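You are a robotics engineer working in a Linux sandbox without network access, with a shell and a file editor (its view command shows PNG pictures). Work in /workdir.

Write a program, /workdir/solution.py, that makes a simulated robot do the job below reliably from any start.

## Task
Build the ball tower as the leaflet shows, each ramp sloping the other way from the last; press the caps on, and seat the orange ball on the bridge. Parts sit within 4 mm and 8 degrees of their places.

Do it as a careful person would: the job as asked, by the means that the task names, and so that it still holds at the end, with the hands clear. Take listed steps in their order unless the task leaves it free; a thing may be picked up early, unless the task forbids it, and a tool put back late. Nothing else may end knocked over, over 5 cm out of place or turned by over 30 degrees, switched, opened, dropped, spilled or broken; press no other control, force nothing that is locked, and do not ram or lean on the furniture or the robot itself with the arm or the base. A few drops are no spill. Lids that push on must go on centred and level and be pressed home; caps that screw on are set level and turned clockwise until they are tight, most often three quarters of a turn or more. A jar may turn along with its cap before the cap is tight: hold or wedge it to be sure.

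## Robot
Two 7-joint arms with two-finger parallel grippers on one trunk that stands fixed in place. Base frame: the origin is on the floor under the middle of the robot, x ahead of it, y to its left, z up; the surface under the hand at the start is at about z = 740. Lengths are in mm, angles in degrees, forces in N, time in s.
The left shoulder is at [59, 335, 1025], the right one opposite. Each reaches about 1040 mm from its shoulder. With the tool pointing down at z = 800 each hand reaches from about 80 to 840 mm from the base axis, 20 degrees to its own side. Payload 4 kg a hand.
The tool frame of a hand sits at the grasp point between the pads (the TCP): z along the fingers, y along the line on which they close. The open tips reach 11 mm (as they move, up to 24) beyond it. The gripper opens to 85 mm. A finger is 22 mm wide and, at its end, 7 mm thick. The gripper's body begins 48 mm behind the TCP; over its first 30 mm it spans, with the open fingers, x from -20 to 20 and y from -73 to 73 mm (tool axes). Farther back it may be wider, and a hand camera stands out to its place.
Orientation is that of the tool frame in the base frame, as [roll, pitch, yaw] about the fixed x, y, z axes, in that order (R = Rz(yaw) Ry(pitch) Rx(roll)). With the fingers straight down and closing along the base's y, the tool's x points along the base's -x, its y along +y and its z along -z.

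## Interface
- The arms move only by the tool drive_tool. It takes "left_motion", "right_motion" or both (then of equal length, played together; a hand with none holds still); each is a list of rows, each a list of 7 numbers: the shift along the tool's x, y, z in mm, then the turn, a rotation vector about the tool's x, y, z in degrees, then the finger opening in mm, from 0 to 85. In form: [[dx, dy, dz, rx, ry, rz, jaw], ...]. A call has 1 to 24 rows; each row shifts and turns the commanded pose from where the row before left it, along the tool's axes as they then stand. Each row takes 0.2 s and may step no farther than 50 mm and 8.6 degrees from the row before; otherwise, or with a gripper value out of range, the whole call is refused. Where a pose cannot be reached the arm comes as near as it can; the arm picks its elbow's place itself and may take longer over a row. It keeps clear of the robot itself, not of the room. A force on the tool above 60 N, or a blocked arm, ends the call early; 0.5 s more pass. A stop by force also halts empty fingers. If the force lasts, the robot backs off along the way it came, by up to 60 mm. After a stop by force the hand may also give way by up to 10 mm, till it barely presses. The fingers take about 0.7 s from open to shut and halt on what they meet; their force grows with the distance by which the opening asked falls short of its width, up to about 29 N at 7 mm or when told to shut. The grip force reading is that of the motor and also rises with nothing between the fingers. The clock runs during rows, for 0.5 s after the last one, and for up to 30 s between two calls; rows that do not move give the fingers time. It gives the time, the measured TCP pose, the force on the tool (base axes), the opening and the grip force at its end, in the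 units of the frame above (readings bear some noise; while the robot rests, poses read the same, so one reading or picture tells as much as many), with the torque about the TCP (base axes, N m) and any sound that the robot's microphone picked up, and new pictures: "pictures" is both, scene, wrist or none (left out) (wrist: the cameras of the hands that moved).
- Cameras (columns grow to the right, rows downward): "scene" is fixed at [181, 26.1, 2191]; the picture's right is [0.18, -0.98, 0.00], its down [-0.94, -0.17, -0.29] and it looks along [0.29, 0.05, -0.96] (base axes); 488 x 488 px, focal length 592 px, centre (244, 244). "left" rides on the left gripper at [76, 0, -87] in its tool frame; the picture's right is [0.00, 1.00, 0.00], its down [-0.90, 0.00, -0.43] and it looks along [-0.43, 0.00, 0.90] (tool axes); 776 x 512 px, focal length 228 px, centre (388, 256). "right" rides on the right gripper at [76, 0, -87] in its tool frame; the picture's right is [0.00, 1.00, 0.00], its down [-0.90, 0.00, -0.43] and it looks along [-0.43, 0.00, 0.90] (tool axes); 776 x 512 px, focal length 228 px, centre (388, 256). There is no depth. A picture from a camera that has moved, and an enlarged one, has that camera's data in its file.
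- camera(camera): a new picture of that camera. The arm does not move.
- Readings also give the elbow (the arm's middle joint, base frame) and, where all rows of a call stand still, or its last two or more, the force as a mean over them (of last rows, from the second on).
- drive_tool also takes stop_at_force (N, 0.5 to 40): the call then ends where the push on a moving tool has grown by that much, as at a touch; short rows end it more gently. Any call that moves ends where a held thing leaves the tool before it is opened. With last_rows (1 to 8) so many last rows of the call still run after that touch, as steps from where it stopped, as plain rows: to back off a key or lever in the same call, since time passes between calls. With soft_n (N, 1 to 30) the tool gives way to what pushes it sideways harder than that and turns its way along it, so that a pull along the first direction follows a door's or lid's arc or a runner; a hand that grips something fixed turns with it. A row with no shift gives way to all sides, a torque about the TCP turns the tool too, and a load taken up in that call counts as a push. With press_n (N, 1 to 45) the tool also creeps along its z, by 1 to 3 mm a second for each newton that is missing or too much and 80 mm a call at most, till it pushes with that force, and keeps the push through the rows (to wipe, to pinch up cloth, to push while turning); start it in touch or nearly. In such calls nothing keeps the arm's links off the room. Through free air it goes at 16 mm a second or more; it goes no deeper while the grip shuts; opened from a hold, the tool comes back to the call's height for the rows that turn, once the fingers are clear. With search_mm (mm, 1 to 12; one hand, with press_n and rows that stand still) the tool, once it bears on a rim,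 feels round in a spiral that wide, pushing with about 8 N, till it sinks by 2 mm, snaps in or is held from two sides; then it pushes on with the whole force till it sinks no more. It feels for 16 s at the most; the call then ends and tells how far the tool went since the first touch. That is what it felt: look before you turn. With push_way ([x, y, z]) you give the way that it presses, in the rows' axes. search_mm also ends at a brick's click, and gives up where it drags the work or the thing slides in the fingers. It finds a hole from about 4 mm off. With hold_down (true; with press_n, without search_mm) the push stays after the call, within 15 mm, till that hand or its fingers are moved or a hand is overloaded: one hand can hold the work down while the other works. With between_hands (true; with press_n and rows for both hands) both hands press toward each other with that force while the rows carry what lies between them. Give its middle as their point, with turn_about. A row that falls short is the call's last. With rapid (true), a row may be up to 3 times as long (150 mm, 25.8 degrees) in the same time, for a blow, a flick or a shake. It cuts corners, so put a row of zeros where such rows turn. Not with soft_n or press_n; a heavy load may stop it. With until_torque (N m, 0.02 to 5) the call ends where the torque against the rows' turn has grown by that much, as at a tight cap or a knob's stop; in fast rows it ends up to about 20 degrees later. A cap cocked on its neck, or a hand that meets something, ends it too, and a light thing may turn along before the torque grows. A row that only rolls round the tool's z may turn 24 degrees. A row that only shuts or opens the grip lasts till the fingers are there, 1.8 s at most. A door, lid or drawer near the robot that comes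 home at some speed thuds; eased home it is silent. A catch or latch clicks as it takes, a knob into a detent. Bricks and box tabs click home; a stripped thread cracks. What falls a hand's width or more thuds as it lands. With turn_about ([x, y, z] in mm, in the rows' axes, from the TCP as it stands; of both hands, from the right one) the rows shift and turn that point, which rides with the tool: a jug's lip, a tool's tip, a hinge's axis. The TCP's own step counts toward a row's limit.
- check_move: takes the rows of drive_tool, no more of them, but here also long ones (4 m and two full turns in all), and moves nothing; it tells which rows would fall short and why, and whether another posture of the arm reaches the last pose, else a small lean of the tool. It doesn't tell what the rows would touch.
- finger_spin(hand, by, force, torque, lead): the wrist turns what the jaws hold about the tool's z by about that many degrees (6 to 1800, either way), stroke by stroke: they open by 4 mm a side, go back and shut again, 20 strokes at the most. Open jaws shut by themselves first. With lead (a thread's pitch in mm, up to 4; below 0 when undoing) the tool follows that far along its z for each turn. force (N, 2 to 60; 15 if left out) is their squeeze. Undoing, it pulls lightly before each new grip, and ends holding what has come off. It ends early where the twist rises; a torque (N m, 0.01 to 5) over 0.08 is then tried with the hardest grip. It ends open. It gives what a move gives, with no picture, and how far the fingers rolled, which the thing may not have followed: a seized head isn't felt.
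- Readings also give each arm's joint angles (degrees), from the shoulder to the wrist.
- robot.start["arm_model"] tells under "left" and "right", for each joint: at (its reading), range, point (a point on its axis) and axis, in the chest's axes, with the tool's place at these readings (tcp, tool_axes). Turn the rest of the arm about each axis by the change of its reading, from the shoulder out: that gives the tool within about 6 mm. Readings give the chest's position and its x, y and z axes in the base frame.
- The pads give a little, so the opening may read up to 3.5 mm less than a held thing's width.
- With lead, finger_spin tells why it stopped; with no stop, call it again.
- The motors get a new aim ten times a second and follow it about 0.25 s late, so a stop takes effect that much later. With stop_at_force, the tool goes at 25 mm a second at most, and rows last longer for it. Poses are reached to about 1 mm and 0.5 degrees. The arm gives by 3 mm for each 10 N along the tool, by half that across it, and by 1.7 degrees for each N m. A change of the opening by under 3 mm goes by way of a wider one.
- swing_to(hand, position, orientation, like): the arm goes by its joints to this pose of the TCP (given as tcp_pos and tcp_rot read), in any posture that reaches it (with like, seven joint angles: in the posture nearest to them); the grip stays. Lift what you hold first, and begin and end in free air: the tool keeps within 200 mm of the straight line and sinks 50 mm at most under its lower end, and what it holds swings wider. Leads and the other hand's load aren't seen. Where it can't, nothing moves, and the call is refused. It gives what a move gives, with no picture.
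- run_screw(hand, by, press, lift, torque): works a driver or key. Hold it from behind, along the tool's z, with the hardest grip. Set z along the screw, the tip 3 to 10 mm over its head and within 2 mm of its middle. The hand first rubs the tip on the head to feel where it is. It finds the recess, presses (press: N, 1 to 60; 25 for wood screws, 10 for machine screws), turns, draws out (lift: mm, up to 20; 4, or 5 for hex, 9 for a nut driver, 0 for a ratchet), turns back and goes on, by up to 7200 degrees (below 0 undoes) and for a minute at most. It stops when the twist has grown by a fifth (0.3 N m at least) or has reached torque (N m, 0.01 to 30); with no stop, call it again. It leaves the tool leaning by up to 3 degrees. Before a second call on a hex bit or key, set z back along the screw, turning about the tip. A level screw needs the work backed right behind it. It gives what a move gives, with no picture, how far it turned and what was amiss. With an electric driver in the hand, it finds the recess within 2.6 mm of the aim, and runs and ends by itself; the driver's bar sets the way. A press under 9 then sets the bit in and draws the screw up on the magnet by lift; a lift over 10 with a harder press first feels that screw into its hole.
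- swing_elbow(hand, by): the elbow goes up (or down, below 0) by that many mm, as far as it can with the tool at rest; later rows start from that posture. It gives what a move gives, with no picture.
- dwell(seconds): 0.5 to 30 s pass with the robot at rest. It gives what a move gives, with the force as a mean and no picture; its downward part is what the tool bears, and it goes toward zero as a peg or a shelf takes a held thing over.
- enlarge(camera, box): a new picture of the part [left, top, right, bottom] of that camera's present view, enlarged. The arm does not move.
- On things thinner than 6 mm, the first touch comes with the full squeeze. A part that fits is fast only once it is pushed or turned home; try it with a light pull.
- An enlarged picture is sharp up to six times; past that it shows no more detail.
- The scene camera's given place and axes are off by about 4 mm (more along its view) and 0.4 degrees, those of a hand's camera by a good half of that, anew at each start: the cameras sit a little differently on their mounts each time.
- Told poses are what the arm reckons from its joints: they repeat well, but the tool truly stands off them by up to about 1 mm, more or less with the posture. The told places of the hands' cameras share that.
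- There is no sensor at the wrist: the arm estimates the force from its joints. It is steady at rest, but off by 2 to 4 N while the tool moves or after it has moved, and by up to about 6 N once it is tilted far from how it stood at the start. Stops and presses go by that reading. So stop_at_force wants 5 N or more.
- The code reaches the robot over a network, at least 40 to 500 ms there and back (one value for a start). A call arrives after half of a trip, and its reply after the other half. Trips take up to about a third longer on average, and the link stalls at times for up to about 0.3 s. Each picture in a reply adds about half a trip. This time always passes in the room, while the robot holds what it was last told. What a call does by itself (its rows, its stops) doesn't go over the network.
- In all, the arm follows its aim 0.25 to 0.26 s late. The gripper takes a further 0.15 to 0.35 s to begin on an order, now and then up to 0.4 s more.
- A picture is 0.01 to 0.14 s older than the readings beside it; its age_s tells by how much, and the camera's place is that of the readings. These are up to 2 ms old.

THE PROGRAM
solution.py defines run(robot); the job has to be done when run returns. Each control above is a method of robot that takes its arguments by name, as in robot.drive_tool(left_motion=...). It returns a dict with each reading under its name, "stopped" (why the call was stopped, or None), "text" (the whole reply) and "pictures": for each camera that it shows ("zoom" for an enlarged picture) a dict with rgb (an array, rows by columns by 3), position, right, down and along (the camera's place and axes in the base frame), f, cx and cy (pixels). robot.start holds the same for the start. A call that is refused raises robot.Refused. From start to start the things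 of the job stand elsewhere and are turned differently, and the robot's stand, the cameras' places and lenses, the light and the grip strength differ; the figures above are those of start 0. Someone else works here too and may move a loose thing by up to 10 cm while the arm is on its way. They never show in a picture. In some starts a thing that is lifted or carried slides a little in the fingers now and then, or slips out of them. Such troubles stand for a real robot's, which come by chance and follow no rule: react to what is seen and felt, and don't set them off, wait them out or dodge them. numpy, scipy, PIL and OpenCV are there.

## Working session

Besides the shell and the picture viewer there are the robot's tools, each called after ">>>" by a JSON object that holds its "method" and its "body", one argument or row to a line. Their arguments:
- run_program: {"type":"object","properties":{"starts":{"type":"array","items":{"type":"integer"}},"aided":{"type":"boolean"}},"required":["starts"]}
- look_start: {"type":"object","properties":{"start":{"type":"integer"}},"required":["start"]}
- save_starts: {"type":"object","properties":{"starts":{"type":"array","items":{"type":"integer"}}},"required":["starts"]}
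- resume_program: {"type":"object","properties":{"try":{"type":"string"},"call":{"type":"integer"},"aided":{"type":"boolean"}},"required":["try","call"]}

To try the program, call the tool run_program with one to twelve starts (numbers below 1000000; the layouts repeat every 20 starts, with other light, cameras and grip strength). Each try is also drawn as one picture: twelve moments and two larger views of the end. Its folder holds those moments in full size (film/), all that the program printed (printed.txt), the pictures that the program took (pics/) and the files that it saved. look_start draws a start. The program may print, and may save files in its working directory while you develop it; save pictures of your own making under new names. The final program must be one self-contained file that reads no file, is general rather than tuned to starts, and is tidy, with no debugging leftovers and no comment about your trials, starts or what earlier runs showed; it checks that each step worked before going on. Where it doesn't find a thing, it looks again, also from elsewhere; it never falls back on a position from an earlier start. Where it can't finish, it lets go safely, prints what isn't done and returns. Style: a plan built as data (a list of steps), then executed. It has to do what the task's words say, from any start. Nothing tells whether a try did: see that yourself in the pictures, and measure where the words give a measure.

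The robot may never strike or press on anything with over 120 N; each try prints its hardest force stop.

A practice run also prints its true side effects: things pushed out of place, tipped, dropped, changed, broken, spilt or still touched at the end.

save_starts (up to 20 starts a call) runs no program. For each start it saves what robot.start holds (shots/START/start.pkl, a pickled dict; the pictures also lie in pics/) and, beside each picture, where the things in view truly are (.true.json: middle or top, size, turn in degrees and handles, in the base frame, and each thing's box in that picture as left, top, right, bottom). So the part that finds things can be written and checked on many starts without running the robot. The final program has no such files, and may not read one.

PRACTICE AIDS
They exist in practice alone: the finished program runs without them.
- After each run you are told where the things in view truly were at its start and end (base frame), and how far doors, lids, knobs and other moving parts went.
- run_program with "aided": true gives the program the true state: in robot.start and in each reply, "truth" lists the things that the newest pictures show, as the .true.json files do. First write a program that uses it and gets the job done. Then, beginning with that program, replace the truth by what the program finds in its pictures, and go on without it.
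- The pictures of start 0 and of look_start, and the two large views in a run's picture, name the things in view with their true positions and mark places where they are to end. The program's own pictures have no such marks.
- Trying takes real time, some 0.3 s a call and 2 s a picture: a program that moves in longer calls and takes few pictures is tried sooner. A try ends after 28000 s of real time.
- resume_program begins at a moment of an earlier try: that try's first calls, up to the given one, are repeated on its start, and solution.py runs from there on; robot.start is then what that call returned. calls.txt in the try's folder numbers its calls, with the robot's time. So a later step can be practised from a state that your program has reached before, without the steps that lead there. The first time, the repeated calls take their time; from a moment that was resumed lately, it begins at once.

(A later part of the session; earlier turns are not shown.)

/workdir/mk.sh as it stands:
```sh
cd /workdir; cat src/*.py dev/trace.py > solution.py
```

```bash
cd /workdir; sh mk.sh; cat src/40_fit.py src/50_find.py
```

```text
# ---------------------------------------------------------------- pictures and edge fitting

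WHOLE_VIEW, WIDE_VIEW = (172, 8, 604, 293), (150, 8, 626, 322)
DIRECTIONS = 12


class Picture:
    """One picture of a hand camera, with the gripper masked out.

    Its tint is the logarithm of red and of blue over green, less that of the table.
    """

    def __init__(self, data, mount, opening, table_tint=(0, 0)):
        axes = Rotation.from_matrix(np.transpose([data["right"], data["down"], data["along"]])).as_matrix()
        self.tool = pose(data["position"], axes) @ inverse(MOUNT)
        self.camera = self.tool @ mount
        self.focal, self.centre = data["f"], np.array([data["cx"], data["cy"]]) - 0.5
        self.rgb = np.asarray(data["rgb"])[..., :3]
        self.size = np.array(self.rgb.shape[1::-1])
        self.logs = np.log(cv2.GaussianBlur(self.rgb.astype(np.float32), (0, 0), 0.8) + 8)
        self.tint = self.logs[..., [0, 2]] - self.logs[..., [1]] - np.float32(table_tint)
        fingers = self.silhouette([apply(self.tool, solid) for solid in finger_solids(opening)])
        self.clear = ~grown(fingers, self.focal / 130)

    def project(self, points):
        """The pixels of points, and the pixels per mm there (0 behind the camera)."""
        local = apply(inverse(self.camera), points)
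        scale = self.focal / local[..., 2].clip(5)
        return self.centre + local[..., :2] * scale[..., None], scale * (local[..., 2] > 5)

    def on_level(self, pixels, z):
        """Where the rays through pixels meet a level plane."""
        slopes = (np.asarray(pixels, float) - self.centre) / self.focal
        rays = np.concatenate([slopes, np.ones_like(slopes[..., :1])], -1) @ self.camera[:3, :3].T
        return self.camera[:3, 3] + rays * (z - self.camera[2, 3]) / rays[..., 2:].clip(max=-0.05)

    def shows(self, points):
        pixels, scale = self.project(points)
        inside = (scale > 0) & np.all((pixels > 3) & (pixels < self.size - 4), axis=-1)
        column, row = np.moveaxis(np.rint(pixels).clip(0, self.size - 1).astype(int), -1, 0)
        return inside & self.clear[row, column]

    def sample(self, image, grid):
        return cv2.remap(image, np.float32(self.project(grid)[0]), None, cv2.INTER_LINEAR)

    def silhouette(self, solids):
        mask = np.zeros(self.rgb.shape[:2], np.uint8)
        for solid in solids:
            cv2.fillConvexPoly(mask, cv2.convexHull(np.int32(self.project(solid)[0].clip(-3e4, 3e4))), 1)
        return mask > 0

    @cached_property
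    def channels(self):
        """Brightness and colour, weighted so that a change of colour counts for more than a shadow."""
        brightness = self.logs.mean(2, keepdims=True)
        return np.dstack([brightness, 1.3 * (self.logs - brightness)])

    @cached_property
    def gradients(self):
        """The strength and the direction of the change at each pixel."""
        dx, dy = (cv2.Sobel(self.channels, cv2.CV_32F, *order, scale=1 / 8) for order in ((1, 0), (0, 1)))
        xx, yy, xy = ((a * b).sum(2) for a, b in ((dx, dx), (dy, dy), (dx, dy)))
        return np.sqrt((xx + yy + np.hypot(xx - yy, 2 * xy)) / 2), np.arctan2(2 * xy, xx - yy) / 2

    @cached_property
    def grain(self):
        return float(np.median(self.gradients[0][self.clear])) + 0.002

    @cached_property
    def edge_distance(self):
        """For each direction, how far each pixel is from an edge that runs that way."""
        strength, angle = self.gradients
        rows, columns = np.indices(strength.shape, np.float32)
        ridge = strength > 2.5 * self.grain
        for sign in (-1, 1):
            ridge &= strength >= cv2.remap(strength, columns + sign * np.cos(angle), rows + sign * np.sin(angle),
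                                           cv2.INTER_LINEAR)
        maps = []
        for direction in np.arange(DIRECTIONS) * np.pi / DIRECTIONS:
            edges = ridge & (np.abs(np.sin(angle - direction)) < 0.3)
            maps.append(cv2.distanceTransform(np.uint8(~edges), cv2.DIST_L2, 3).clip(max=60) * 4)
        return np.uint8(maps)


def grown(mask, pixels):
    return cv2.distanceTransform(np.uint8(~mask), cv2.DIST_L2, 3) <= pixels


class Outline:
    """The edges of some parts as one picture should show them."""

    def __init__(self, picture, parts, others):
        self.picture = picture
        eye = picture.camera[:3, 3]
        points, tangents = [], []
        for part in parts:
            along, way = part.kind.shape.edges(apply(inverse(part.pose), eye))
            points.append(apply(part.pose, along))
            tangents.append(way @ part.pose[:3, :3].T)
        points, tangents = np.vstack(points), np.vstack(tangents)
        seen = picture.shows(points)
        for part in [*parts, *others]:
            rays = points - eye
            behind = seen & (norm(np.cross(rays, part.middle - eye)) < part.kind.radius * norm(rays))
            back = inverse(part.pose)
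            seen[behind] = ~part.kind.shape.hides(apply(back, points[behind]), apply(back, eye))
        self.points = points[seen]
        self.pixels, self.scale = picture.project(self.points)
        along = picture.project(self.points + 0.1 * tangents[seen])[0] - self.pixels
        self.along = along / norm(along).clip(1e-9)[:, None]
        self.normals = self.along[:, ::-1] * (1, -1)
        self.directions = np.rint(np.arctan2(*self.normals.T[::-1]) * DIRECTIONS / np.pi).astype(int) % DIRECTIONS

    def rates(self, frame):
        """How the pixels move as the parts are shifted and turned along each axis of a frame."""
        back = inverse(frame)
        return np.stack([self.picture.project(apply(frame @ nudge(0.01 * unit) @ back, self.points))[0] - self.pixels
                         for unit in np.eye(6)]) / 0.01

    def gaps(self, pixels):
        """How many pixels each point is from an edge of its own direction."""
        places = np.rint(pixels).clip(0, self.picture.size - 1).astype(int)
        return self.picture.edge_distance[self.directions, places[..., 1], places[..., 0]] / 4

    def offsets(self, reach):
        """How many pixels along its normal each point's edge lies, and how far that can be trusted."""
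        steps = np.arange(-reach - 1, reach + 1.1, 0.5)
        lines = self.pixels[:, None] + steps[:, None] * self.normals[:, None]
        profiles = sum(cv2.remap(self.picture.channels, np.float32(lines + aside * self.along[:, None]), None,
                                 cv2.INTER_LINEAR, borderMode=cv2.BORDER_REPLICATE) for aside in range(-2, 3)) / 5
        strength = norm(profiles[:, 2:] - profiles[:, :-2])
        before, here, after = strength[:, :-2], strength[:, 1:-1], strength[:, 2:]
        trust = (here / self.picture.grain - 1.2).clip(0, 5) / 5 * ((here >= before) & (here > after))
        best = np.arange(len(here)), (trust * np.exp(-(steps[2:-2] / reach) ** 2)).argmax(1)
        bend = (before - 2 * here + after)[best].clip(max=-1e-9)
        return steps[2:-2][best[1]] + (0.25 * (before - after)[best] / bend).clip(-0.5, 0.5), trust[best]


def outlines(pictures, parts, others):
    return [outline for outline in (Outline(picture, parts, others) for picture in pictures) if len(outline.points) > 9]


def match(pictures, parts, others=()):
    """The share of the parts' edges that the pictures show where they should be."""
    hits = [view.gaps(view.pixels) < (0.4 * view.scale).clip(1.5) for view in outlines(pictures, parts, others)]
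    return sum(map(np.sum, hits)) / max(sum(map(len, hits)), 25)


def search(views, frame, spread):
    """The shift and turn, within a spread, that lays outlines best on their pictures' edges."""
    random = np.random.default_rng(0)
    rates = [view.rates(frame) for view in views]
    reach = max(np.sqrt(np.mean((rate * spread[:, None, None]) ** 2) * 12) for rate in rates)
    steps, scatter = random.uniform(-1, 1, (1500, 6)) * spread, spread / 6
    steps[0] = 0
    for tolerance in np.geomspace(max(reach / 5, 2.0), 1.5, 5):
        hits = [1 / (1 + (view.gaps(view.pixels + np.tensordot(steps, rate, 1)) / tolerance) ** 2)
                for view, rate in zip(views, rates)]
        scores = np.hstack(hits).mean(1) - 0.01 * norm(steps / spread.clip(1e-6)) ** 2
        best = steps[np.argsort(-scores)[:20]]
        steps = np.vstack([best, np.repeat(best, 25, 0) + random.normal(size=(500, 6)) * scatter])
        scatter = scatter / 2
    return best[0]


def robust_step(rates, offsets, trust, spread, so_far):
    """A least-squares step that ignores stray edges and keeps to about the spread."""
    step = np.zeros(len(spread))
    for tolerance in (2.0, 1.4, 1.0, 0.8, 0.7, 0.7):
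        weights = trust / (1 + ((offsets - rates @ step) / tolerance) ** 2) ** 2 / 1.5 ** 2
        stiffness = (2 / spread.clip(1e-3)) ** 2
        step = np.linalg.solve(rates.T * weights @ rates + np.diag(stiffness),
                               rates.T * weights @ offsets - stiffness * so_far)
    return step


def fit(pictures, parts, spread, others=(), frame=None):
    """Copies of the parts, moved as one to where the pictures show them, and how well they match.

    The spread tells how far they may be off along and about the axes of the frame.
    """
    frame = parts[0].pose if frame is None else frame
    spread, total = np.array(spread, float), np.zeros(6)

    def moved():
        return [Part(part.kind, frame @ nudge(total) @ inverse(frame) @ part.pose) for part in parts]

    for reach in (None, 3, 2, 2):
        views = outlines(pictures, moved(), others)
        if not views:
            return moved(), 0.0
        if reach is None:
            total = search(views, frame, spread)
            continue
        rates = np.hstack([(view.rates(frame @ nudge(total)) * view.normals).sum(2) for view in views]).T
        offsets, trust = np.hstack([view.offsets(reach) for view in views])
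        total = total + robust_step(rates, offsets, trust, spread, total)
    return moved(), match(pictures, moved(), others)


def calibrated(pictures, base):
    """The camera's true place on the hand, from pictures of the base taken from several sides."""
    spread = np.array([4, 4, 4, 0.5, 0.5, 0.5, 10, 10, 0.6, 0, 0, 3] + [0.4, 0.4, 0.2] * len(pictures))
    seen = [fit([picture], [base], (7, 7, 4, 0.3, 0.3, 1.5))[0] for picture in pictures]
    views = [Outline(picture, parts, ()) for picture, parts in zip(pictures, seen)]
    found = [view.offsets(2) for view in views]

    def misfit(guess):
        errors = []
        for view, parts, (offsets, trust), wobble in zip(views, seen, found, guess[12:].reshape(-1, 3)):
            view.picture.camera = shift(*wobble) @ view.picture.tool @ MOUNT @ nudge(guess[:6])
            points = apply(base.pose @ nudge(guess[6:12]) @ inverse(parts[0].pose), view.points)
            moved = ((view.picture.project(points)[0] - view.pixels) * view.normals).sum(1)
            errors.append((moved - offsets) * np.sqrt(trust))
        return np.concatenate(errors + [2 * guess / spread.clip(1e-3)])

    result = least_squares(misfit, np.zeros(len(spread)), loss="soft_l1", x_scale=spread.clip(1e-3))
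    return MOUNT @ nudge(result.x[:6]), base.pose @ nudge(result.x[6:12]), float(np.median(np.abs(result.fun)))


# ---------------------------------------------------------------- finding things on the table

def level_grid(xs, ys, z=TABLE):
    return corners(xs, ys, [z]).reshape(len(xs), len(ys), 3)


def table_tint(picture):
    """The colour of the table in a picture of the hand's start pose."""
    grid = level_grid(np.arange(330, 750, 8), np.arange(-350, 480, 8))
    tints = picture.sample(picture.tint, grid)[picture.shows(grid)]
    return np.median(tints[tints[:, 0] < np.percentile(tints[:, 0], 60)], axis=0)


def greyness(tint):
    """From 0 for the table and the wood on it to 1 for walls and paper."""
    return (np.minimum(tint[..., 0], tint[..., 1] + 0.1) / 0.1).clip(0, 1)


def table_end(picture, grid):
    """The point at which the table ends along the second axis of a grid."""
    seen = picture.shows(grid)
    profile = ((picture.sample(greyness(picture.tint), grid) - 0.5) * seen).sum(0) / seen.sum(0).clip(1)
    return grid[0, np.argmin(np.cumsum(profile))]


def find_table(left_picture, right_picture):
    """The table's far x, right y and left y."""
    xs, ys = np.arange(260, 700, 8), np.arange(250, 1000, 4)
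    left = table_end(left_picture, level_grid(xs, ys))[1]
    right = table_end(right_picture, level_grid(xs, -ys))[1]
    far = table_end(right_picture, level_grid(np.arange(700, 1200, 4), right + np.arange(30, 300, 8)).swapaxes(0, 1))[0]
    return far, right, left


CELL = 3.0
COLOURS = {
    "wood": lambda red, blue: (red > 0.13) & (blue < 0.2),
    "brown": lambda red, blue: (red > 0.37) & (red < 0.56) & (blue > -0.34) & (blue < -0.05),
    "paper": lambda red, blue: red > 0.07,
    "blue": lambda red, blue: (red < 0.05) & (blue > 0.22),
    "purple": lambda red, blue: (red > 0.15) & (blue > 0.33),
    "red": lambda red, blue: (red > 0.5) & (red + 2 * blue > 0.45) & (blue < 0.3),
    "yellow": lambda red, blue: (blue < -0.3) & (blue < -1.5 * red),
    "orange": lambda red, blue: (red > 0.52) & (blue < -0.4),
}


def coloured(picture, colour):
    return COLOURS[colour](picture.tint[..., 0], picture.tint[..., 1])


def solids_of(parts):
    return [apply(part.pose, solid) for part in parts for solid in part.kind.shape.solids]


def plan_view(pictures, grid, colour, solids):
    """For each cell of a level grid, the share of the pictures that show a colour there, outside some solids."""
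    votes = seen = 0
    for picture in pictures:
        unexplained = np.float32(~grown(picture.silhouette(solids), 2))
        weight = picture.shows(grid) * picture.sample(unexplained, grid)
        votes, seen = votes + weight * picture.sample(np.float32(coloured(picture, colour)), grid), seen + weight
    return votes / np.maximum(seen, 1)


@cache
def stencil(kind, yaw):
    """A filter that answers to a part's footprint and against the ground right around it."""
    part, half = Part(kind, turn("z", yaw)), int(kind.radius / CELL) + 6
    inside = np.zeros((2 * half + 1,) * 2, np.uint8)
    for solid in solids_of([part]):
        cells = (solid - part.middle)[:, 1::-1] / CELL + half
        cv2.fillConvexPoly(inside, cv2.convexHull(np.int32(np.rint(cells))), 1)
    around = grown(inside > 0, 4) & (inside == 0)
    return np.float32(inside / inside.sum() - 0.7 * around / around.sum())


def guesses(view, grid, kind, count):
    """How like a kind of part a plan view looks, where, and at which turn, for the best few places."""
    best, yaws = np.full(view.shape, -1, np.float32), np.zeros(view.shape)
    for yaw in [0] if kind.round else range(-30, 31, 3) if kind is LEAFLET else range(0, 360, 3):
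        score = cv2.filter2D(view, -1, stencil(kind, yaw), borderType=cv2.BORDER_REPLICATE)
        yaws[score > best] = yaw
        best = np.maximum(best, score)
    peaks = np.argwhere((best == ndimage.maximum_filter(best, 9)) & (best > 0.15))
    return [(best[cell], grid[cell], yaws[cell]) for cell in sorted(map(tuple, peaks), key=lambda cell: -best[cell])[:count]]


def refit(pictures, part, reach, others=()):
    """The part where the pictures show it, within some reach of where it is thought, and how well it matches."""
    twist = min(np.degrees(reach / part.kind.radius), 15)
    if lean_of(part.pose) < 0.5 and abs(part.pose[2, 3] - TABLE) < 2.5:
        spread = (reach, reach, 1, 0, 0, 0 if part.kind.round else twist)
    elif part.kind.round:
        spread = (reach, reach, reach, 0, twist * (part.kind is not BALL), twist * part.fallen)
    else:
        spread = (reach, reach, reach, min(2 * reach, 20), twist, twist)
    (found,), score = fit(pictures, [part], spread, others, upright(*part.middle, part.heading))
    return found, score


def best_fit(pictures, parts, reach, others):
    return max((refit(pictures, part, reach, others) for part in parts), key=lambda result: result[1])


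def overlap(a, b):
    """Whether two parts would share the same room."""
    def depth(one, other):
        points = np.vstack([other.skin, other.middle])
        return -Obstacles([(one.pose, box) for box in one.kind.bulk]).gaps(np.c_[points, np.zeros(len(points))]).min()

    return max(depth(a, b), depth(b, a)) > 4


def resting(kind, rotation, place, level=TABLE):
    """A part that is turned so, with its middle over a place and its lowest point on a level."""
    part = Part(kind, rotation)
    return Part(kind, shift(*place[:2] - part.middle[:2], level - apply(rotation, kind.shape.vertices)[:, 2].min()) @ rotation)


def find(pictures, ground, kind, count, known, least):
    """Up to so many parts of a kind that stand upright on the table among the known ones, surest first."""
    grid = ground + UP * (0 if kind is LEAFLET else kind.middle[2])
    found, chosen = [], []
    for likeness, place, yaw in guesses(plan_view(pictures, grid, kind.colour, solids_of(known)), grid, kind, count + 3):
        if sum(rank > 0.9 + 0.5 * likeness for rank, _ in found) >= count:
            break
        part, score = best_fit(pictures, [resting(kind, turn("z", yaw + twin), place) for twin in kind.twins], 7, known)
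        trace('  find', kind.name, part.pose[:2, 3], round(yaw_of(part.pose)), 'like %.2f match %.2f' % (likeness, score))
        if score > least:
            found.append((score + 0.5 * likeness, part))
    for _, part in sorted(found, key=lambda entry: -entry[0]):
        if len(chosen) < count and not any(overlap(part, other) for other in chosen + known):
            chosen.append(part)
    return chosen


def hints(pictures, ground, kind, known):
    """Places and turns at which a part of a kind may have come to lie, on the table or on the tower, best first."""
    base = next(part for part in known if part.kind is BASE)
    near = norm(ground - base.middle) < 150 + kind.radius
    over_base = ground[near.any(1)][:, near.any(0)]
    top = max(part.skin[:, 2].max() for part in known if part.kind is not LEAFLET) - TABLE
    if kind.round:
        alike = solids_of(part for part in known if part.kind in (kind, LEAFLET, RING))
        searches = [(ground + 11 * UP, kind.colour, alike)]
        searches += [(over_base + z * UP, kind.colour, alike) for z in np.arange(31, top + 15, 10)]
    else:
        sides = [corners(xs, ys, (0, 20)) for end in (-1, 1)
                 for xs, ys in (((-145, 145), [77 * end]), ([145 * end], (-77, 77)))]
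        but_base_top = solids_of(part for part in known if part is not base)
        but_base_top += [apply(base.pose, solid) for solid in sides + BASE.shape.solids[1:]]
        searches = [(ground + 15 * UP, "wood", solids_of(known))]
        searches += [(over_base + z * UP, "brown", but_base_top) for z in np.arange(35, top + 25, 15)]
    found = []
    for grid, colour, solids in searches:
        view = np.pad(plan_view(pictures, grid, colour, solids)[4:-4, 4:-4], 4)
        found += guesses(view, grid, kind, 3)
    chosen = []
    for likeness, place, yaw in sorted(found, key=lambda guess: -guess[0]):
        if likeness > 0.25 and all(norm((place - other)[:2]) > max(25, kind.radius / 2) for other, _ in chosen):
            trace('  hint', kind.name, place, yaw, '%.2f' % likeness)
            chosen.append((place, yaw))
    return chosen


def agreement(pictures, part, others):
    """The share and the length of a part's edges that pictures show, if their cameras may each stand a little off."""
    views = outlines(pictures, [part], others)
    hits = sum(len(view.points) * fit([view.picture], [part], (1.2, 1.2, 1.2, 0, 0, 0), others)[1] for view in views)
    return hits / max(sum(len(view.points) for view in views), 60), hits * part.kind.shape.spacing


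def is_possible(part, known):
    """Whether a part is clear of the table and of the known parts."""
    points = apply(part.pose, np.vstack([part.kind.shape.points, part.kind.shape.vertices]))
    depths = [other.kind.shape.depth(apply(inverse(other.pose), points)) for other in known
              if norm(other.middle - part.middle) < other.kind.radius + part.kind.radius]
    return max([TABLE - points[:, 2].min(), *depths]) < 4.5


def recognise(pictures, kind, place, yaw, known):
    """A part near a place that may lie any way round, and how well it matches."""
    def at(rotation, middle):
        return Part(kind, shift(*middle - apply(rotation, kind.middle)) @ rotation)

    def ranked(parts, reach):
        results = [refit(pictures, part, reach, known) for part in parts]
        return [part for part, score in sorted(results, key=lambda result: -result[1] - is_possible(result[0], known))]

    if kind is BALL:
        turns = [pose()]
    elif kind.round:
        leans = (90, 130, 165) if kind is CAP else (60, 90, 120)
        turns = [pose()] + [turn("z", way) @ turn("y", lean) for lean in leans for way in range(0, 360, 30)]
    else:
        slope = np.degrees(10 / kind.radius)
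        turns = [turn("z", yaw + twin) @ turn("y", pitch) @ turn("x", roll)
                 for twin in kind.twins for pitch in (-slope, 1, slope) for roll in range(0, 360, 45)]
    rough = ranked([at(rotation, place) for rotation in turns], 12)[:4]
    best, first = rough[0], pose(rotation=rough[0].pose[:3, :3])
    if kind.round:
        rough += [at(pose(), best.middle)] + [at(first @ turn("x", 180), best.middle)] * (kind is not BALL)
    else:
        rough += [at(first @ turn(axis, 180), best.middle) for axis in "xyz"]
        rough += [Part(kind, part.pose @ shift(x)) for part in rough[:2] for x in (-44, -22, 22, 44)]
    fine = [part for part in ranked(ranked(rough, 12), 4) if is_possible(part, known)]
    scored = [(part, *agreement(pictures, part, known)) for part in fine]
    for r in scored: trace('     cand', r[0].middle, round(lean_of(r[0].pose)), '%.2f %.0f' % r[1:])
    return max(scored, key=lambda result: result[1] ** 2 * result[2], default=(best, 0.0))[:2]
```

```bash
cd /workdir; cat src/60_arm.py src/70_plan.py src/75_grasp.py
```

```text
# ---------------------------------------------------------------- arms

JOINT_MARGINS = (4, 6, 4, 10, 4, 4, 3)
UPPER_ARM, FOREARM = 420.8, 314.4
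EASY_POSTURE = np.array([-35.0, 18, 0, 75, 0, 85, 0])


class Trouble(Exception):
    """Something went otherwise than planned; the step looks again and starts over."""


def aimed(position, yaw, tilt=0.0):
    """A tool pose with the fingers down, the camera toward yaw, and the tips swung that way by tilt."""
    return upright(*position, yaw) @ turn("x", 180) @ turn("y", tilt)


def bearing_of(tool):
    """The tool's yaw, pitch and roll, all zero with the fingers down and the camera ahead."""
    return Rotation.from_matrix(tool[:3, :3] * (1, -1, -1)).as_euler("ZYX", degrees=True)


def between(a, b, stride=45.0, long_way=False):
    """The poses that lead from a to b, one row apart; long_way turns the other way round."""
    first = bearing_of(a)
    change = wrap(bearing_of(b) - first)
    if long_way:
        change[0] -= np.copysign(360, change[0])
    way = b[:3, 3] - a[:3, 3]
    count = int(max(norm(way) / stride, np.abs(change).sum() / 8.0)) + 1
    shares = np.arange(1, count + 1)[:, None] / count
    rotations = Rotation.from_euler("ZYX", first + shares * change, degrees=True).as_matrix() * (1, -1, -1)
    return [pose(position, rotation) for position, rotation in zip(a[:3, 3] + shares * way, rotations)]


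class Arm:
    """One arm: its kinematics, its readings, and the pose that it was last told."""

    def __init__(self, robot, hand):
        self.robot, self.hand = robot, hand
        self.side = 1 if hand == "left" else -1
        model = robot.start["arm_model"][hand]
        chest = pose(robot.start["chest position"], np.transpose(robot.start["chest axes"]))
        self.rest = np.array(model["at"])
        self.limits = np.array(model["range"]) + np.outer(JOINT_MARGINS, (1, -1))
        self.pivots = apply(chest, model["point"])
        self.axes = np.array(model["axis"]) @ chest[:3, :3].T
        self.rest_tool = chest @ pose(model["tcp"], np.transpose(model["tool_axes"]))
        self.shoulder = self.pivots[1]
        self.snaps = 0
        self.read(robot.start)
        self.aim = self.tool.copy()
        self.jaw = 85.0
        self.mount = MOUNT
        self.table_tint = table_tint(Picture(robot.start["pictures"][hand], MOUNT, self.width))
        self.first_picture = Picture(robot.start["pictures"][hand], MOUNT, self.width, self.table_tint)

    def read(self, reply):
        def value(name):
            return np.array(reply[f"{self.hand}_{name}"], float)

        self.tool = pose(value("tcp_pos"), Rotation.from_euler("xyz", value("tcp_rot"), degrees=True).as_matrix())
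        self.joints = value("joint angles")
        self.force = value("contact_force")
        self.width = float(value("grip_width"))
        self.snaps += "snap" in reply["text"]

    @property
    def is_holding(self):
        return self.jaw == 0 and self.width > 6

    @property
    def is_wound_up(self):
        return np.abs(self.joints - EASY_POSTURE).max() > 75

    @property
    def is_wrist_flipped(self):
        return self.joints[5] < 0

    def chain(self, joints):
        """The tool's pose and the joints' pivots and axes at these joint angles."""
        turns = Rotation.from_rotvec(self.axes * (joints - self.rest)[:, None], degrees=True).as_matrix()
        rotation, offset = np.eye(3), np.zeros(3)
        pivots, axes = np.empty((7, 3)), np.empty((7, 3))
        for i in range(7):
            pivots[i] = rotation @ self.pivots[i] + offset
            axes[i] = rotation @ self.axes[i]
            rotation = rotation @ turns[i]
            offset = pivots[i] - rotation @ self.pivots[i]
        return pose(offset, rotation) @ self.rest_tool, pivots, axes

    def links(self, joints):
        """Shoulder, elbow and wrist at these joint angles."""
        return self.chain(joints)[1][1::2]

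    def elbow_up(self, tool):
        """Shoulder, elbow and wrist for a tool pose with the elbow at its highest, or None out of easy reach."""
        wrist = apply(tool, WRIST)
        span = norm(wrist - self.shoulder)
        if not 310 < span < 725 or wrist[0] < 200:
            return None
        way = (wrist - self.shoulder) / span
        lift = UP - way[2] * way
        along = (span ** 2 + UPPER_ARM ** 2 - FOREARM ** 2) / (2 * span)
        return np.array([self.shoulder, self.shoulder + along * way
                         + np.sqrt(UPPER_ARM ** 2 - along ** 2) * lift / norm(lift), wrist])

    def postures(self, joints, path):
        """The joint angles and the shoulder, elbow and wrist along a path, or None if it is out of reach."""
        result = []
        lowest, highest = np.minimum(self.limits[:, 0], joints - 0.5), np.maximum(self.limits[:, 1], joints + 0.5)
        tool, pivots, axes = self.chain(joints)
        for goal in path:
            for _ in range(5):
                error = np.r_[(goal[:3, 3] - tool[:3, 3]) / 300,
                              Rotation.from_matrix(goal[:3, :3] @ tool[:3, :3].T).as_rotvec()]
                if norm(error) < 0.006:
                    break
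                jacobian = np.vstack([np.cross(axes, tool[:3, 3] - pivots).T / 300, axes.T])
                joints = joints + np.degrees(
                    jacobian.T @ np.linalg.solve(jacobian @ jacobian.T + 1e-3 * np.eye(6), error))
                tool, pivots, axes = self.chain(joints)
            else:
                return None
            if np.any(joints < lowest) or np.any(joints > highest):
                return None
            result.append((joints, pivots[1::2]))
        return result

    def drive(self, path, **options):
        """Follows a path and tells why it stopped early, if it did."""
        for first in range(0, len(path), 24):
            poses = [self.aim] + path[first:first + 24]
            rows = [[*map(float, step_of(inverse(a) @ b)), self.jaw] for a, b in zip(poses, poses[1:])]
            reply = self.robot.drive_tool(**{f"{self.hand}_motion": rows}, **options)
            self.read(reply)
            if reply["stopped"] or "out of reach" in reply["text"]:
                fine = [p for a, b in zip(poses, poses[1:]) for p in between(a, b, 0.25)]
                self.aim = min(fine, key=lambda p: norm(step_of(inverse(p) @ self.tool)))
                if norm(step_of(inverse(self.aim) @ self.tool)) > 2.0:
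                    self.aim = self.tool.copy()
                return reply["stopped"] or "out of reach"
            self.aim = poses[-1]
        return None

    def move(self, path):
        """Follows a path through free air."""
        stopped = self.drive(path + path[-1:])
        if stopped:
            raise Trouble(f"the {self.hand} arm stopped: {stopped}")
        lag = step_of(inverse(self.aim) @ self.tool)
        self.aim = self.aim @ nudge(lag * (1.0 if norm(lag) > 2.5 else 0.1))

    def path_through(self, stops, stride):
        return [tool for a, b in zip([self.aim, *stops], stops) for tool in between(a, b, stride)]

    def go(self, *stops):
        self.move(self.path_through(stops, 20))

    def feel(self, *stops, force):
        """Goes slowly through some poses and tells whether something stopped the hand."""
        return self.drive(self.path_through(stops, 5), stop_at_force=force) is not None

    def press(self, force):
        """Pushes straight down with a force for a second."""
        self.drive([self.aim] * 5, press_n=force, push_way=[float(share) for share in -self.aim[2, :3]])
        self.aim = self.tool.copy()

    def grip(self, jaw):
        self.jaw = float(min(jaw, 85))
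        self.drive([self.aim])
        self.drive([self.aim] * 2)

    def raise_elbow(self):
        highest = self.elbow_up(self.tool)
        sag = 0 if highest is None else highest[1, 2] - self.links(self.joints)[1, 2]
        if sag > 15:
            self.read(self.robot.swing_elbow(hand=self.hand, by=float(sag + 10)))

    def swing(self, goal):
        """Goes to a pose in free air by the joints, and so comes into an easy posture."""
        trace('swing', self.hand, self.joints)
        angles = Rotation.from_matrix(goal[:3, :3]).as_euler("xyz", degrees=True)
        self.read(self.robot.swing_to(hand=self.hand, position=goal[:3, 3].tolist(), orientation=angles.tolist(),
                                      like=EASY_POSTURE.tolist()))
        self.aim = self.tool.copy()
        trace('swung', self.hand, self.joints)

    def box_around(self, points, margin):
        """The part of the camera's view that holds some points and a margin of pixels."""
        local = apply(inverse(self.tool @ self.mount), points)
        whole = self.first_picture
        pixels = whole.centre + whole.focal * local[:, :2] / local[:, 2:].clip(20)
        low, high = (pixels.min(0) - margin).clip(0, (700, 380)), (pixels.max(0) + margin).clip(60, (776, 400))
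        size = whole.size * np.max(((high - low) / whole.size).clip(0.2, 0.8))
        corner = ((low + high - size) / 2).clip(0, whole.size - size)
        return np.r_[corner, corner + size]

    def look(self, box):
        reply = self.robot.enlarge(camera=self.hand, box=[int(round(edge)) for edge in box])
        return Picture(reply["pictures"]["zoom"], self.mount, self.width, self.table_tint)


# ---------------------------------------------------------------- keeping clear

class Obstacles:
    """Things to keep clear of, given as (pose, slab) pairs."""

    def __init__(self, placed):
        self.rotations = np.array([where[:3, :3] for where, _ in placed])
        self.centres = np.array([apply(where, box[:3]) for where, box in placed])
        self.sizes = np.array([box[3:] for _, box in placed])

    def _distances(self, points, which):
        local = np.abs((points - self.centres[which, None]) @ self.rotations[which]) - self.sizes[which, None, :3]
        flat = norm(local[..., :2].clip(0)) + local[..., :2].max(-1).clip(max=0) - self.sizes[which, None, 3]
        return np.hypot(flat.clip(0), local[..., 2].clip(0)) + np.maximum(flat, local[..., 2]).clip(max=0)

    def gaps(self, *groups):
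        """The gap from each obstacle to groups of balls, as far as it is under 30 mm."""
        gaps = np.full(len(self.sizes), 30.0)
        for balls in groups:
            middle = balls[:, :3].mean(0)
            reach = (norm(balls[:, :3] - middle) + balls[:, 3]).max()
            near = self._distances(middle, slice(None))[:, 0] < reach + 30
            gaps[near] = np.minimum(gaps[near], (self._distances(balls[:, :3], near) - balls[:, 3]).min(1))
        return gaps


def placed_balls(where, balls):
    return np.c_[apply(where, balls[:, :3]), balls[:, 3]]


def arm_balls(tool, links):
    """The hand and the arm behind it, as groups of balls."""
    shoulder, elbow, wrist = links
    limbs = np.vstack([np.linspace(shoulder, elbow, 7)[2:], np.linspace(elbow, wrist, 7)[1:]])
    return placed_balls(tool, HAND_BALLS), np.c_[limbs, np.full(len(limbs), 55)]


def robot_balls(tool, links, opening, load=None):
    """Fingers, hand, arm and load (a part whose pose is in the tool's frame), as groups of balls."""
    groups = [placed_balls(tool, finger_skin(round(opening))), *arm_balls(tool, links)]
    if load:
        groups.append(np.c_[apply(tool @ load.pose, load.kind.skin), np.ones(len(load.kind.skin))])
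    return groups


class Room:
    """The table with the walls and the furniture around it, and the leaflet on it."""

    def __init__(self, far, right, left):
        self.far, self.right, self.left = far, right, left
        self.middle = (left + right) / 2
        self.ground = level_grid(np.arange(210, far - 15, CELL), np.arange(right + 15, left - 15, CELL))
        self.leaflet = None

    def obstacles(self, parts, other_arm=()):
        bounds = [slab((-500, 2000), (-2000, 2000), (0, TABLE)),
                  slab((-500, 2000), (self.left - 12, 2000), (0, 2500)),
                  slab((self.far - 12, 2000), (-2000, 2000), (0, 2500)),
                  slab((620, 2000), (-2000, self.right - 10), (0, TABLE + 280)),
                  slab((-500, 2000), (-2000, self.right), (0, TABLE + 30))]
        bounds += [drum(x, y, (z - radius, z + radius), radius + 25) for x, y, z, radius in other_arm]
        if self.leaflet:
            parts = [*parts, self.leaflet]
        else:
            bounds.append(slab((740, 1100), (self.right, self.left), (TABLE, TABLE + 330)))
        return Obstacles([(pose(), box) for box in bounds] + [(part.pose, box) for part in parts for box in part.kind.bulk])


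def pulled_in(arm, tool):
    """The pose, drawn level toward the shoulder as far as the arm's reach asks."""
    way = apply(tool, WRIST) - arm.shoulder
    excess = max(1 - np.sqrt(max(700 ** 2 - way[2] ** 2, 1)) / norm(way[:2]), 0)
    return shift(*-excess * way[:2]) @ tool


def drawn_back(arm, tool):
    way = (apply(tool, WRIST) - arm.shoulder)[:2]
    return shift(*way * (min(410 / norm(way), 1) - 1)) @ tool


def route(arm, start, joints, goal, obstacles, opening, load=None, room=18.0):
    """The lowest clear path between two poses with the joint angles at its end, or None."""
    def gaps(tool, links=None):
        return obstacles.gaps(*robot_balls(tool, [apply(tool, WRIST)] * 3 if links is None else links, opening, load))

    def is_clear(tool, links=None):
        """Near the route's ends, as much room as they have will do."""
        wanted = [at_end - 1 + 0.1 * max(norm(tool[:3, 3] - end[:3, 3]) - 60, 0) for end, at_end in ends]
        return np.all(gaps(tool, links) >= np.minimum(*wanted).clip(max=room))

    def path_through(stops, long_way=False):
        legs = list(zip(stops, stops[1:]))
        turning = np.argmax([norm(a[:3, :3] - b[:3, :3]).sum() for a, b in legs])
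        return [tool for index, (a, b) in enumerate(legs) if not np.allclose(a, b)
                for tool in between(a, b, long_way=long_way and index == turning) + [b]] or stops[-1:]

    def way_up(tool, z):
        """Straight up, or first back along the fingers or toward the shoulder where that is tight."""
        ways = [[tool, first, pulled_in(arm, raised(first, max(z - first[2, 3], 0)))]
                for first in (tool, tool @ shift(z=-100), drawn_back(arm, tool))]
        return next((way for way in ways if all(map(is_clear, path_through(way)))), ways[0])

    def low_carries():
        """Ways that keep a load just over the loose parts until it nears its goal."""
        lifted = raised(start, max(TABLE + 70 - apply(start, load.skin)[:, 2].min(), 0))
        way = lifted[:3, 3] - goal[:3, 3]
        for share in np.array([130, 190, 250]) / max(norm(way[:2]), 1):
            if way[2] < -40 and share < 0.85:
                near = shift(*share * way[:2]) @ goal
                yield [start, lifted, raised(near, way[2]), near, goal]

    def choices():
        yield from low_carries() if load else ()
        yield [start, goal]
        for z in np.arange(min(max(start[2, 3], goal[2, 3]), 1180), 1190, 40):
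            up, down = way_up(start, z), way_up(goal, z)[::-1]
            yield up + down
            yield up + [drawn_back(arm, up[-1]), drawn_back(arm, down[0])] + down

    ends = [(start, gaps(start, arm.links(joints))), (goal, gaps(goal))]
    for path in (path_through(stops, long_way) for stops in choices() for long_way in (False, True)):
        postures = arm.postures(joints, path)
        if postures and all(is_clear(tool, links) for tool, (_, links) in zip(path, postures)):
            return path, postures[-1][0]
    return None


# ---------------------------------------------------------------- choosing a grasp

TILTS = (0, 15, 30, 45, -15)
LIFT = 50.0


@dataclass
class Move:
    """How an arm takes a part and how it sets it down."""
    cost: float
    arm: Arm
    part: Part
    grasp: np.ndarray  # the tool's pose in the part's frame
    width: float
    goal: np.ndarray   # the part's pose as it is let go
    opening: float
    release: float


def pinch(width, floor, tilt):
    """The tool's pose for pinching an upright line, with the fingertips' lowest corner at a height."""
    sine, cosine = np.sin(np.radians(tilt)), np.cos(np.radians(tilt))
    corner, tip = np.copysign(11, tilt), fingertip(width)
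    ahead = corner * (cosine - max(1 - abs(tilt) / 45, 0)) - tip * sine
    return aimed((ahead, 0, floor + corner * sine + tip * cosine), 0, tilt)


def upright_grasps(kind):
    """Each way to hold a standing part: its cost, the width, and the poses that differ only by a turn."""
    for (rank, (way, x, floor)), tilt in itertools.product(enumerate(kind.holds), TILTS):
        cost, tool = rank + abs(tilt) / 15 + (tilt < 0), pinch(kind.width, floor, tilt)
        if kind.round:
            yield cost, kind.width, [turn("z", yaw) @ shift(x) @ tool for yaw in range(0, 360, 15)]
        else:
            yield from ((cost, kind.width, [turn("z", way) @ upright(x, 0, 0, yaw) @ tool]) for yaw in (0, 180))


def fallen_grasps(part):
    """Like upright_grasps, for a part that lies on its side or on its head."""
    def level(height, yaw=0):
        return inverse(part.pose) @ upright(*apply(part.pose, height * UP), part.heading + yaw)

    def round_holds():
        body, low, lying = 2 * kind.bulk[0][2], 2.5 - kind.width / 2, abs(lean_of(part.pose) - 90) < 25
        yield 0, kind.width, level(body / 2 - 2), low, TILTS
        yield 0, kind.width, level(18 if lying else 8), low, (50, 40, -40)
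        if lying:
            yield 2, kind.height, level(kind.height / 2, 90), -5, TILTS
        if lying and kind is not CAP:
            yield 3, body, level(body / 2, 90), 6, TILTS

    def wooden_holds():
        xs, bottoms, tops = np.transpose(kind.waist)
        slope, sine = np.degrees(np.arctan(np.ptp(bottoms + tops) / 2 / np.ptp(xs))), part.pose[2, 1]
        for (rank, x), depth in itertools.product(enumerate(dict.fromkeys(hold[1] for hold in kind.holds)), (10, 6)):
            bottom, top = np.interp(x, xs, bottoms), np.interp(x, xs, tops)
            frame, cost = shift(x, 0, (bottom + top) / 2) @ turn("y", -slope), rank + 2 * (depth < 10)
            if abs(sine) > 0.5:
                yield cost, top - bottom, frame @ turn("x", -np.copysign(90, sine)), kind.width / 2 - depth, TILTS
            elif part.pose[2, 2] < 0:
                yield cost, kind.width, frame @ turn("x", 180), (top - bottom) / 2 - depth, TILTS
        if abs(sine) < 0.9:
            yield 8, kind.width + 3, level(np.mean(tops + bottoms) / 2), -5, TILTS

    kind = part.kind
    for cost, width, frame, floor, tilts in round_holds() if kind.round else wooden_holds():
        for yaw, tilt in itertools.product((0, 180), tilts):
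            yield cost + abs(tilt) / 30 + (tilt < 0), width, [frame @ turn("z", yaw) @ pinch(width, floor, tilt)]


def overlook(tool, height=LIFT):
    """A pose above and behind a grasp, from which the camera sees what the fingers would hold."""
    yaw, pitch, _ = bearing_of(tool)
    return shift(*apply(turn("z", yaw), (-20 + 0.6 * min(pitch, 0), 0, height))) @ tool


def seat_view(arm, tool, kind, height):
    """A pose near a seat from which the camera sees both the part in the fingers and its seat."""
    if kind.round:
        return overlook(tool, height)
    aside = tool[:2, 1] * np.sign(tool[:3, 1] @ (arm.shoulder - tool[:3, 3]))
    return shift(*38 * aside, height) @ tool


def strain(arm, tool):
    """How awkward a pose of the tool is for an arm; infinite out of its easy reach."""
    links = arm.elbow_up(tool)
    if links is None or tool[2, 2] > -0.5:
        return np.inf
    shoulder, elbow, wrist = links
    bend = np.degrees(np.arccos(np.clip(tool[:3, 2] @ (wrist - elbow) / FOREARM, -1, 1)))
    twist = wrap(bearing_of(tool)[0] - np.degrees(np.arctan2(*(wrist - shoulder)[1::-1])))
    excess = np.array([(norm(wrist - shoulder) - 650) / 45, (35 - bend) / 12, (bend - 92) / 10, abs(twist) / 110])
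    return float(np.sum(excess.clip(0) ** 2))


def station(arm, tool, width, obstacles):
    """The cost of lowering the open fingers to a pose, and the opening that suits it."""
    if strain(arm, tool) > 6:
        return np.inf, width
    poses = [tool, raised(tool, 15), raised(tool, LIFT), overlook(tool)]
    cost = max(strain(arm, poses[0]), strain(arm, poses[2]), strain(arm, poses[3]))
    if cost > 6:
        return np.inf, width
    hand = np.min([obstacles.gaps(*arm_balls(at, arm.elbow_up(at))) for at in poses])
    if hand < 3:
        return np.inf, width
    choices = []
    for opening in np.rint(width + np.array([16, 9, 5])):
        fingers = [placed_balls(at, finger_skin(opening)) for at in poses] + [placed_balls(tool, finger_skin(round(width + 5)))]
        gaps = obstacles.gaps(*fingers)
        choices.append((np.sum((6 - gaps).clip(0) ** 2) / 9 if gaps.min() > -1 else np.inf, opening))
        if np.sort(gaps)[1] > 6:
            break
    tightness, opening = min(choices)
    return cost + tightness + (max(15 - hand, 0) / 6) ** 2, opening


def best_stations(arm, tools, width, obstacles):
    costs = [(*station(arm, tool, width, obstacles), index) for index, tool in enumerate(tools)]
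    return [(cost, opening, tools[index]) for cost, opening, index in sorted(costs)[:4] if cost < np.inf]


def holds_within_reach(arm, parts, obstacles):
    """Each way of holding that an arm can use on one of some standing parts of a kind, or on one fallen part."""
    for cost, width, grasps in fallen_grasps(parts[0]) if parts[0].fallen else upright_grasps(parts[0].kind):
        starts = [(part, *start) for part in parts
                  for start in best_stations(arm, [part.pose @ grasp for grasp in grasps], width, obstacles)]
        if starts:
            yield cost, width, grasps[0], starts


def moves(arm, parts, seat, obstacles):
    """The ways for an arm to bring one of some parts to a seat."""
    for cost, width, hold, starts in holds_within_reach(arm, parts, obstacles):
        drop = max(TABLE + 2 - apply(seat @ hold, finger_skin(round(width + 6))[:, :3])[:, 2].min(), 0)
        yaws = range(0, 360, 15) if parts[0].kind.round and lean_of(seat) < 30 else [0]
        tools = [upright(*seat[:3, 3] + drop * UP, yaw) @ shift(*-seat[:3, 3]) @ seat @ hold for yaw in yaws]
        ends = best_stations(arm, tools, width, obstacles)
        for (part, first, opening, start), (last, release, end) in itertools.product(starts, ends):
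            grasp = inverse(part.pose) @ start
            way = norm(step_of(inverse(start) @ end)[3:])
            yield Move(cost + first + last + drop + way / 200, arm, part, grasp, width, end @ inverse(grasp), opening, release)
```

```bash
cd /workdir; cat src/80_steps.py src/85_site.py
```

```text
# ---------------------------------------------------------------- the plan

@dataclass(eq=False)
class Step:
    """One part to be set on the tower, with its seat given on the base."""
    number: int  # on the leaflet
    kind: Kind
    seat: np.ndarray
    on: tuple = ()               # the steps whose parts show where the seat truly is
    swerve: tuple = (0, 0, 0)    # keeps the part off a neighbour on its way down
    hover: float = 30.0          # how high over the seat the part comes in
    plumb: float = 1.5           # how far the part is drawn toward the plumb line once it is on its peg
    slack: float = 3.5           # how far over its seat the part may stop and still be let go
    press: bool = False


def leaflet_steps():
    """The leaflet's steps. Each ramp has its tall end over the low end of the one above."""
    def on_peg(end, height):
        return PEG_ROW @ shift(end * PEG_SPAN, 0, height)

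    base = Step(1, BASE, pose())
    steps = [base, Step(2, CATCH, GUIDES @ shift(60.1), (base,), plumb=0),
             Step(2, RUNOUT, GUIDES @ upright(-29.95, 0, 0, 180), (base,), swerve=(1.3, 0, 0), plumb=0)]
    beam = base
    pillars = [Step(3, YELLOW, on_peg(end, 0), (base,), hover=44, plumb=0) for end in (-1, 1)]
    for level, tall_end in enumerate((1, -1, 1, -1)):
        height = 38 + 44 * level
        beam = Step(4 + 2 * level, RAMP, PEG_ROW @ upright(0, 0, height, 90 - 90 * tall_end), (beam, *pillars))
        steps += [*pillars, beam]
        pillars = [Step(5 + 2 * level, BLUE, on_peg(-tall_end, height + 14), (beam,)),
                   Step(5 + 2 * level, RED, on_peg(tall_end, height + 28), (beam,))]
    bridge = Step(12, BRIDGE, PEG_ROW @ shift(z=214), (beam, *pillars))
    caps = [Step(13, CAP, on_peg(end, 228), (bridge,), slack=4.5, press=True) for end in (-1, 1)]
    ball = Step(14, BALL, bridge.seat @ shift(45, 0, 14.3), (bridge,), plumb=0)
    return [*steps, *pillars, bridge, *caps, ball]


PLAN = leaflet_steps()


# ---------------------------------------------------------------- the site

VIEW_LINES = (580, 580, 470, 660, 380, 530)  # the x from which the table is looked over, after each setback


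class Site:
    """What lies where, and how the arms get about in it and look at it."""

    def __init__(self, robot):
        self.arms = [Arm(robot, hand) for hand in HANDS]
        self.room = Room(*find_table(*(arm.first_picture for arm in self.arms)))
        self.calibrated = False
        self.base = None
        self.loose = []
        self.done = []

    def standing(self, steps):
        return [Part(step.kind, self.base.pose @ step.seat) for step in steps]

    def things(self, but=None):
        return [part for part in self.standing(self.done) + self.loose if part is not but]

    def to_do(self):
        return [step for step in PLAN if step not in self.done]

    def missing(self, kind):
        return KIT[kind] - sum(part.kind is kind for part in self.things())

    def other(self, arm):
        return self.arms[arm is self.arms[0]]

    def home(self, arm):
        return aimed((465, min(self.room.left - 125, 510) if arm.side > 0 else -510, 1110), 0)

    def is_home(self, arm):
        return norm(step_of(inverse(arm.aim) @ self.home(arm))) < 5

    def obstacles(self, arm, parts):
        """What an arm has to keep clear of while the other one is at home."""
        other = self.other(arm)
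        return self.room.obstacles(parts, np.vstack(arm_balls(self.home(other), other.elbow_up(self.home(other)))))

    def travel(self, arm, goal, load=None):
        """Takes a hand to a pose by a clear way."""
        other = self.other(arm)
        obstacles = self.room.obstacles(self.things(), np.vstack(arm_balls(other.tool, other.links(other.joints))))
        for room in (18, 8, 2):
            found = route(arm, arm.aim, arm.joints, goal, obstacles, arm.width if load else arm.jaw, load, room)
            if found:
                return arm.move(found[0])
        raise Trouble(f"the {arm.hand} arm finds no clear way")

    def unwind(self, arm):
        """Lifts a hand over everything that stands on the table and swings it into an easy posture."""
        top = max([TABLE + 100] + [part.skin[:, 2].max() for part in self.things()])
        self.travel(arm, pulled_in(arm, raised(arm.aim, max(top + 110 - arm.aim[2, 3], 0))))
        with suppress(Trouble):
            self.travel(arm, drawn_back(arm, arm.aim))
        arm.swing(aimed((450, 300 * arm.side, 1140), 0))

    def park(self, arm):
        if self.is_home(arm):
            return
        try:
            self.travel(arm, self.home(arm))
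        except Trouble:
            self.unwind(arm)
            self.travel(arm, self.home(arm))
        if arm.is_wound_up:
            arm.swing(self.home(arm))
        arm.raise_elbow()

    def pictures_from(self, arm, poses, box=WHOLE_VIEW, points=None):
        """Pictures from those of the poses that the arm can get to, each raised until the hand has room."""
        self.park(self.other(arm))
        arm.jaw, pictures = 85.0, []
        obstacles = self.obstacles(arm, self.things())
        for tool in poses:
            heights = (pulled_in(arm, raised(tool, z)) for z in np.arange(0, 1160 - tool[2, 3], 30))
            roomy = (at for at in heights if arm.elbow_up(at) is not None
                     and obstacles.gaps(*robot_balls(at, arm.elbow_up(at), arm.jaw)).min() > 18)
            try:
                self.travel(arm, next(roomy))
            except (Trouble, StopIteration):
                trace('skip view', tool[:3, 3])
                continue
            arm.raise_elbow()
            pictures.append(arm.look(box if points is None else arm.box_around(points, 20)))
        return pictures

    def overview(self, arm, x):
        poses = [aimed((x, self.room.middle + arm.side * y, 1100), -90 * arm.side) for y in (426, 246, 56)]
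        return self.pictures_from(arm, poses, WIDE_VIEW)

    def close_ups(self, place, radius):
        """Enlarged pictures of a place from three sides."""
        arm = min(self.arms, key=lambda arm: norm(place - arm.shoulder))
        heading = np.degrees(np.arctan2(*(place - arm.shoulder)[1::-1]))
        above = np.r_[place[:2], min(place[2] + 130 + radius, 1120)]
        poses = [aimed(above, heading + yaw) for yaw in (-90, 0, 90)]
        return self.pictures_from(arm, poses, points=place + circle(radius + 10, 8))

    def calibrate(self, arm):
        heading = np.degrees(np.arctan2(*(self.base.middle - arm.shoulder)[1::-1]))
        poses = [aimed(self.base.middle + 115 * UP, heading + arm.side * yaw, tilt) @ shift(-30)
                 for yaw, tilt in ((-110, 0), (-40, 20), (40, 20), (110, 0))]
        pictures = self.pictures_from(arm, poses)
        if len(pictures) < 2:
            raise Trouble(f"the {arm.hand} camera does not get to see the base")
        arm.mount, self.base.pose, error = calibrated(pictures, self.base)
        trace('calib', arm.hand, len(pictures), step_of(inverse(MOUNT) @ arm.mount), self.base.pose[:3, 3], yaw_of(self.base.pose), error)

    def find_one(self, pictures, kind, known):
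        found = find(pictures, self.room.ground, kind, 1, known, 0.4)
        if not found:
            raise Trouble(f"the {kind.name} is not to be seen")
        return found[0]

    def get_to_know(self, x):
        """Finds the leaflet and the base, calibrates the cameras on the base and then finds the parts."""
        views = {arm: self.overview(arm, x) for arm in self.arms}
        pictures = sum(views.values(), [])
        self.room.leaflet = self.find_one(pictures, LEAFLET, [])
        self.base = self.find_one(pictures, BASE, [self.room.leaflet])
        self.done = PLAN[:1]
        for arm in self.arms[::-1]:
            self.calibrate(arm)
            for picture in views[arm]:
                picture.camera = picture.tool @ arm.mount
        self.room.leaflet = refit(pictures, self.room.leaflet, 8)[0]
        self.calibrated = True
        self.take_stock(pictures)

    def take_stock(self, pictures):
        """Finds the loose parts: first those that stand on the table, then, from close by, any others."""
        self.loose = []
        for kind in KIT:
            if self.missing(kind):
                known = self.things() + [self.room.leaflet]
                self.loose += find(pictures, self.room.ground, kind, self.missing(kind), known, 0.68)
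        for kind in KIT:
            if self.missing(kind) and kind is not RING:
                self.track_down(pictures, kind)
        trace('stock', len(self.loose), len(self.done))

    def track_down(self, pictures, kind):
        """Looks closely at the places where missing parts of a kind may lie, and takes the best matches."""
        seen = []
        for place, yaw in hints(pictures, self.room.ground, kind, self.things() + [self.room.leaflet])[:self.missing(kind) + 2]:
            if sum(score > (0.75 if kind.round else 0.88) for _, score in seen) < self.missing(kind):
                close_ups = self.close_ups(place, kind.radius)
                part, score = recognise(close_ups, kind, place, yaw, self.things() + [part for part, score in seen if score > 0.75])
                seen.append((part, score))
                for picture in close_ups:
                    trace('  recognise', kind.name, part.middle, round(part.heading), round(lean_of(part.pose)), '%.2f' % score, picture=picture, parts=[part])
                trace('  dump', dump=(close_ups, self, kind.name, place, yaw))
        for part, score in sorted(seen, key=lambda result: -result[1]):
            twice = any(other.kind is kind and norm(other.middle - part.middle) < 12 for other in self.things())
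            if score > (0.62 if kind.round else 0.82) and self.missing(kind) and not twice:
                self.loose.append(part)

    def is_in_place(self, pictures, step, least):
        part, = self.standing([step])
        others = self.standing(done for done in self.done if done is not step) + self.loose
        (seen,), score = fit(pictures, [part], (4, 4, 2, 1, 1, 2 * (not step.kind.round)), others)
        trace('audit', step.number, step.kind.name, '%.2f' % score, step_of(inverse(part.pose) @ seen.pose))
        return score > least and seen.distance_to(part) < 4.5

    def audit(self, pictures):
        """Takes the steps whose parts are no longer in place as not done; tells whether there were any."""
        before = len(self.done)
        for step in self.done[:0:-1]:
            if not any(step in above.on for above in self.done) and not self.is_in_place(pictures, step, 0.7):
                part, = self.standing([step])
                close_ups = self.close_ups(part.middle, part.kind.radius)
                covered = any(other.astray and norm(other.skin[:, None] - part.skin).min() < 15 for other in self.loose)
                if close_ups and not self.is_in_place(close_ups, step, 0.6) and not (covered and step.number < 3):
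                    self.done.remove(step)
        return len(self.done) < before

    def find_base_anew(self, pictures):
        tower = self.standing(self.done)
        (seen,), score = fit(pictures, tower[:1], (6, 6, 0, 0, 0, 2), tower[1:])
        trace('audit base', seen.pose[:3, 3] - self.base.pose[:3, 3], '%.2f' % score)
        if score < 0.5:
            self.base = self.find_one(pictures, BASE, [self.room.leaflet])
        elif seen.distance_to(self.base) > 2:
            self.base = seen

    def note_seated(self):
        """Takes the steps as done whose parts turn out to sit on their seats."""
        for step, part in itertools.product(self.to_do(), list(self.loose)):
            ready = step not in self.done and not step.press and all(below in self.done for below in step.on)
            if ready and part.kind is step.kind and not part.fallen and part.distance_to(*self.standing([step])) < 3:
                self.loose.remove(part)
                self.done.append(step)

    def look_again(self, x):
        for arm in self.arms:
            self.park(arm)
        pictures = sum((self.overview(arm, x) for arm in self.arms), [])
        trace('dump', dump=(pictures, self))
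        self.find_base_anew(pictures)
        self.take_stock(pictures)
        if self.audit(pictures):
            self.take_stock(pictures)
        self.note_seated()
        for picture in pictures:
            trace('view', picture=picture, parts=self.things())

    def free_spots(self, kind):
        """Places on the table with room all round a part, those between the arms first."""
        crowd, tower = self.room.obstacles(self.things()), self.room.obstacles(self.standing(PLAN[3:]))
        places = corners(np.arange(310, 700, 35), np.arange(self.room.right + 100, self.room.left - 100, 35), [TABLE])
        for place in sorted(places, key=lambda place: norm(place[:2] - (430, self.room.middle / 2))):
            for yaw in (0,) if kind.round else (90, -90, 0, 180):
                points = apply(upright(*place, yaw), kind.skin)
                balls = np.c_[points, np.full(len(points), 15)]
                if (points[:, 0].min() > 240 and crowd.gaps(balls)[1:].min() > 25
                        and tower.gaps(balls + (0, 0, 0, 60))[1:].min() > 20):
                    yield upright(*place, yaw)
```

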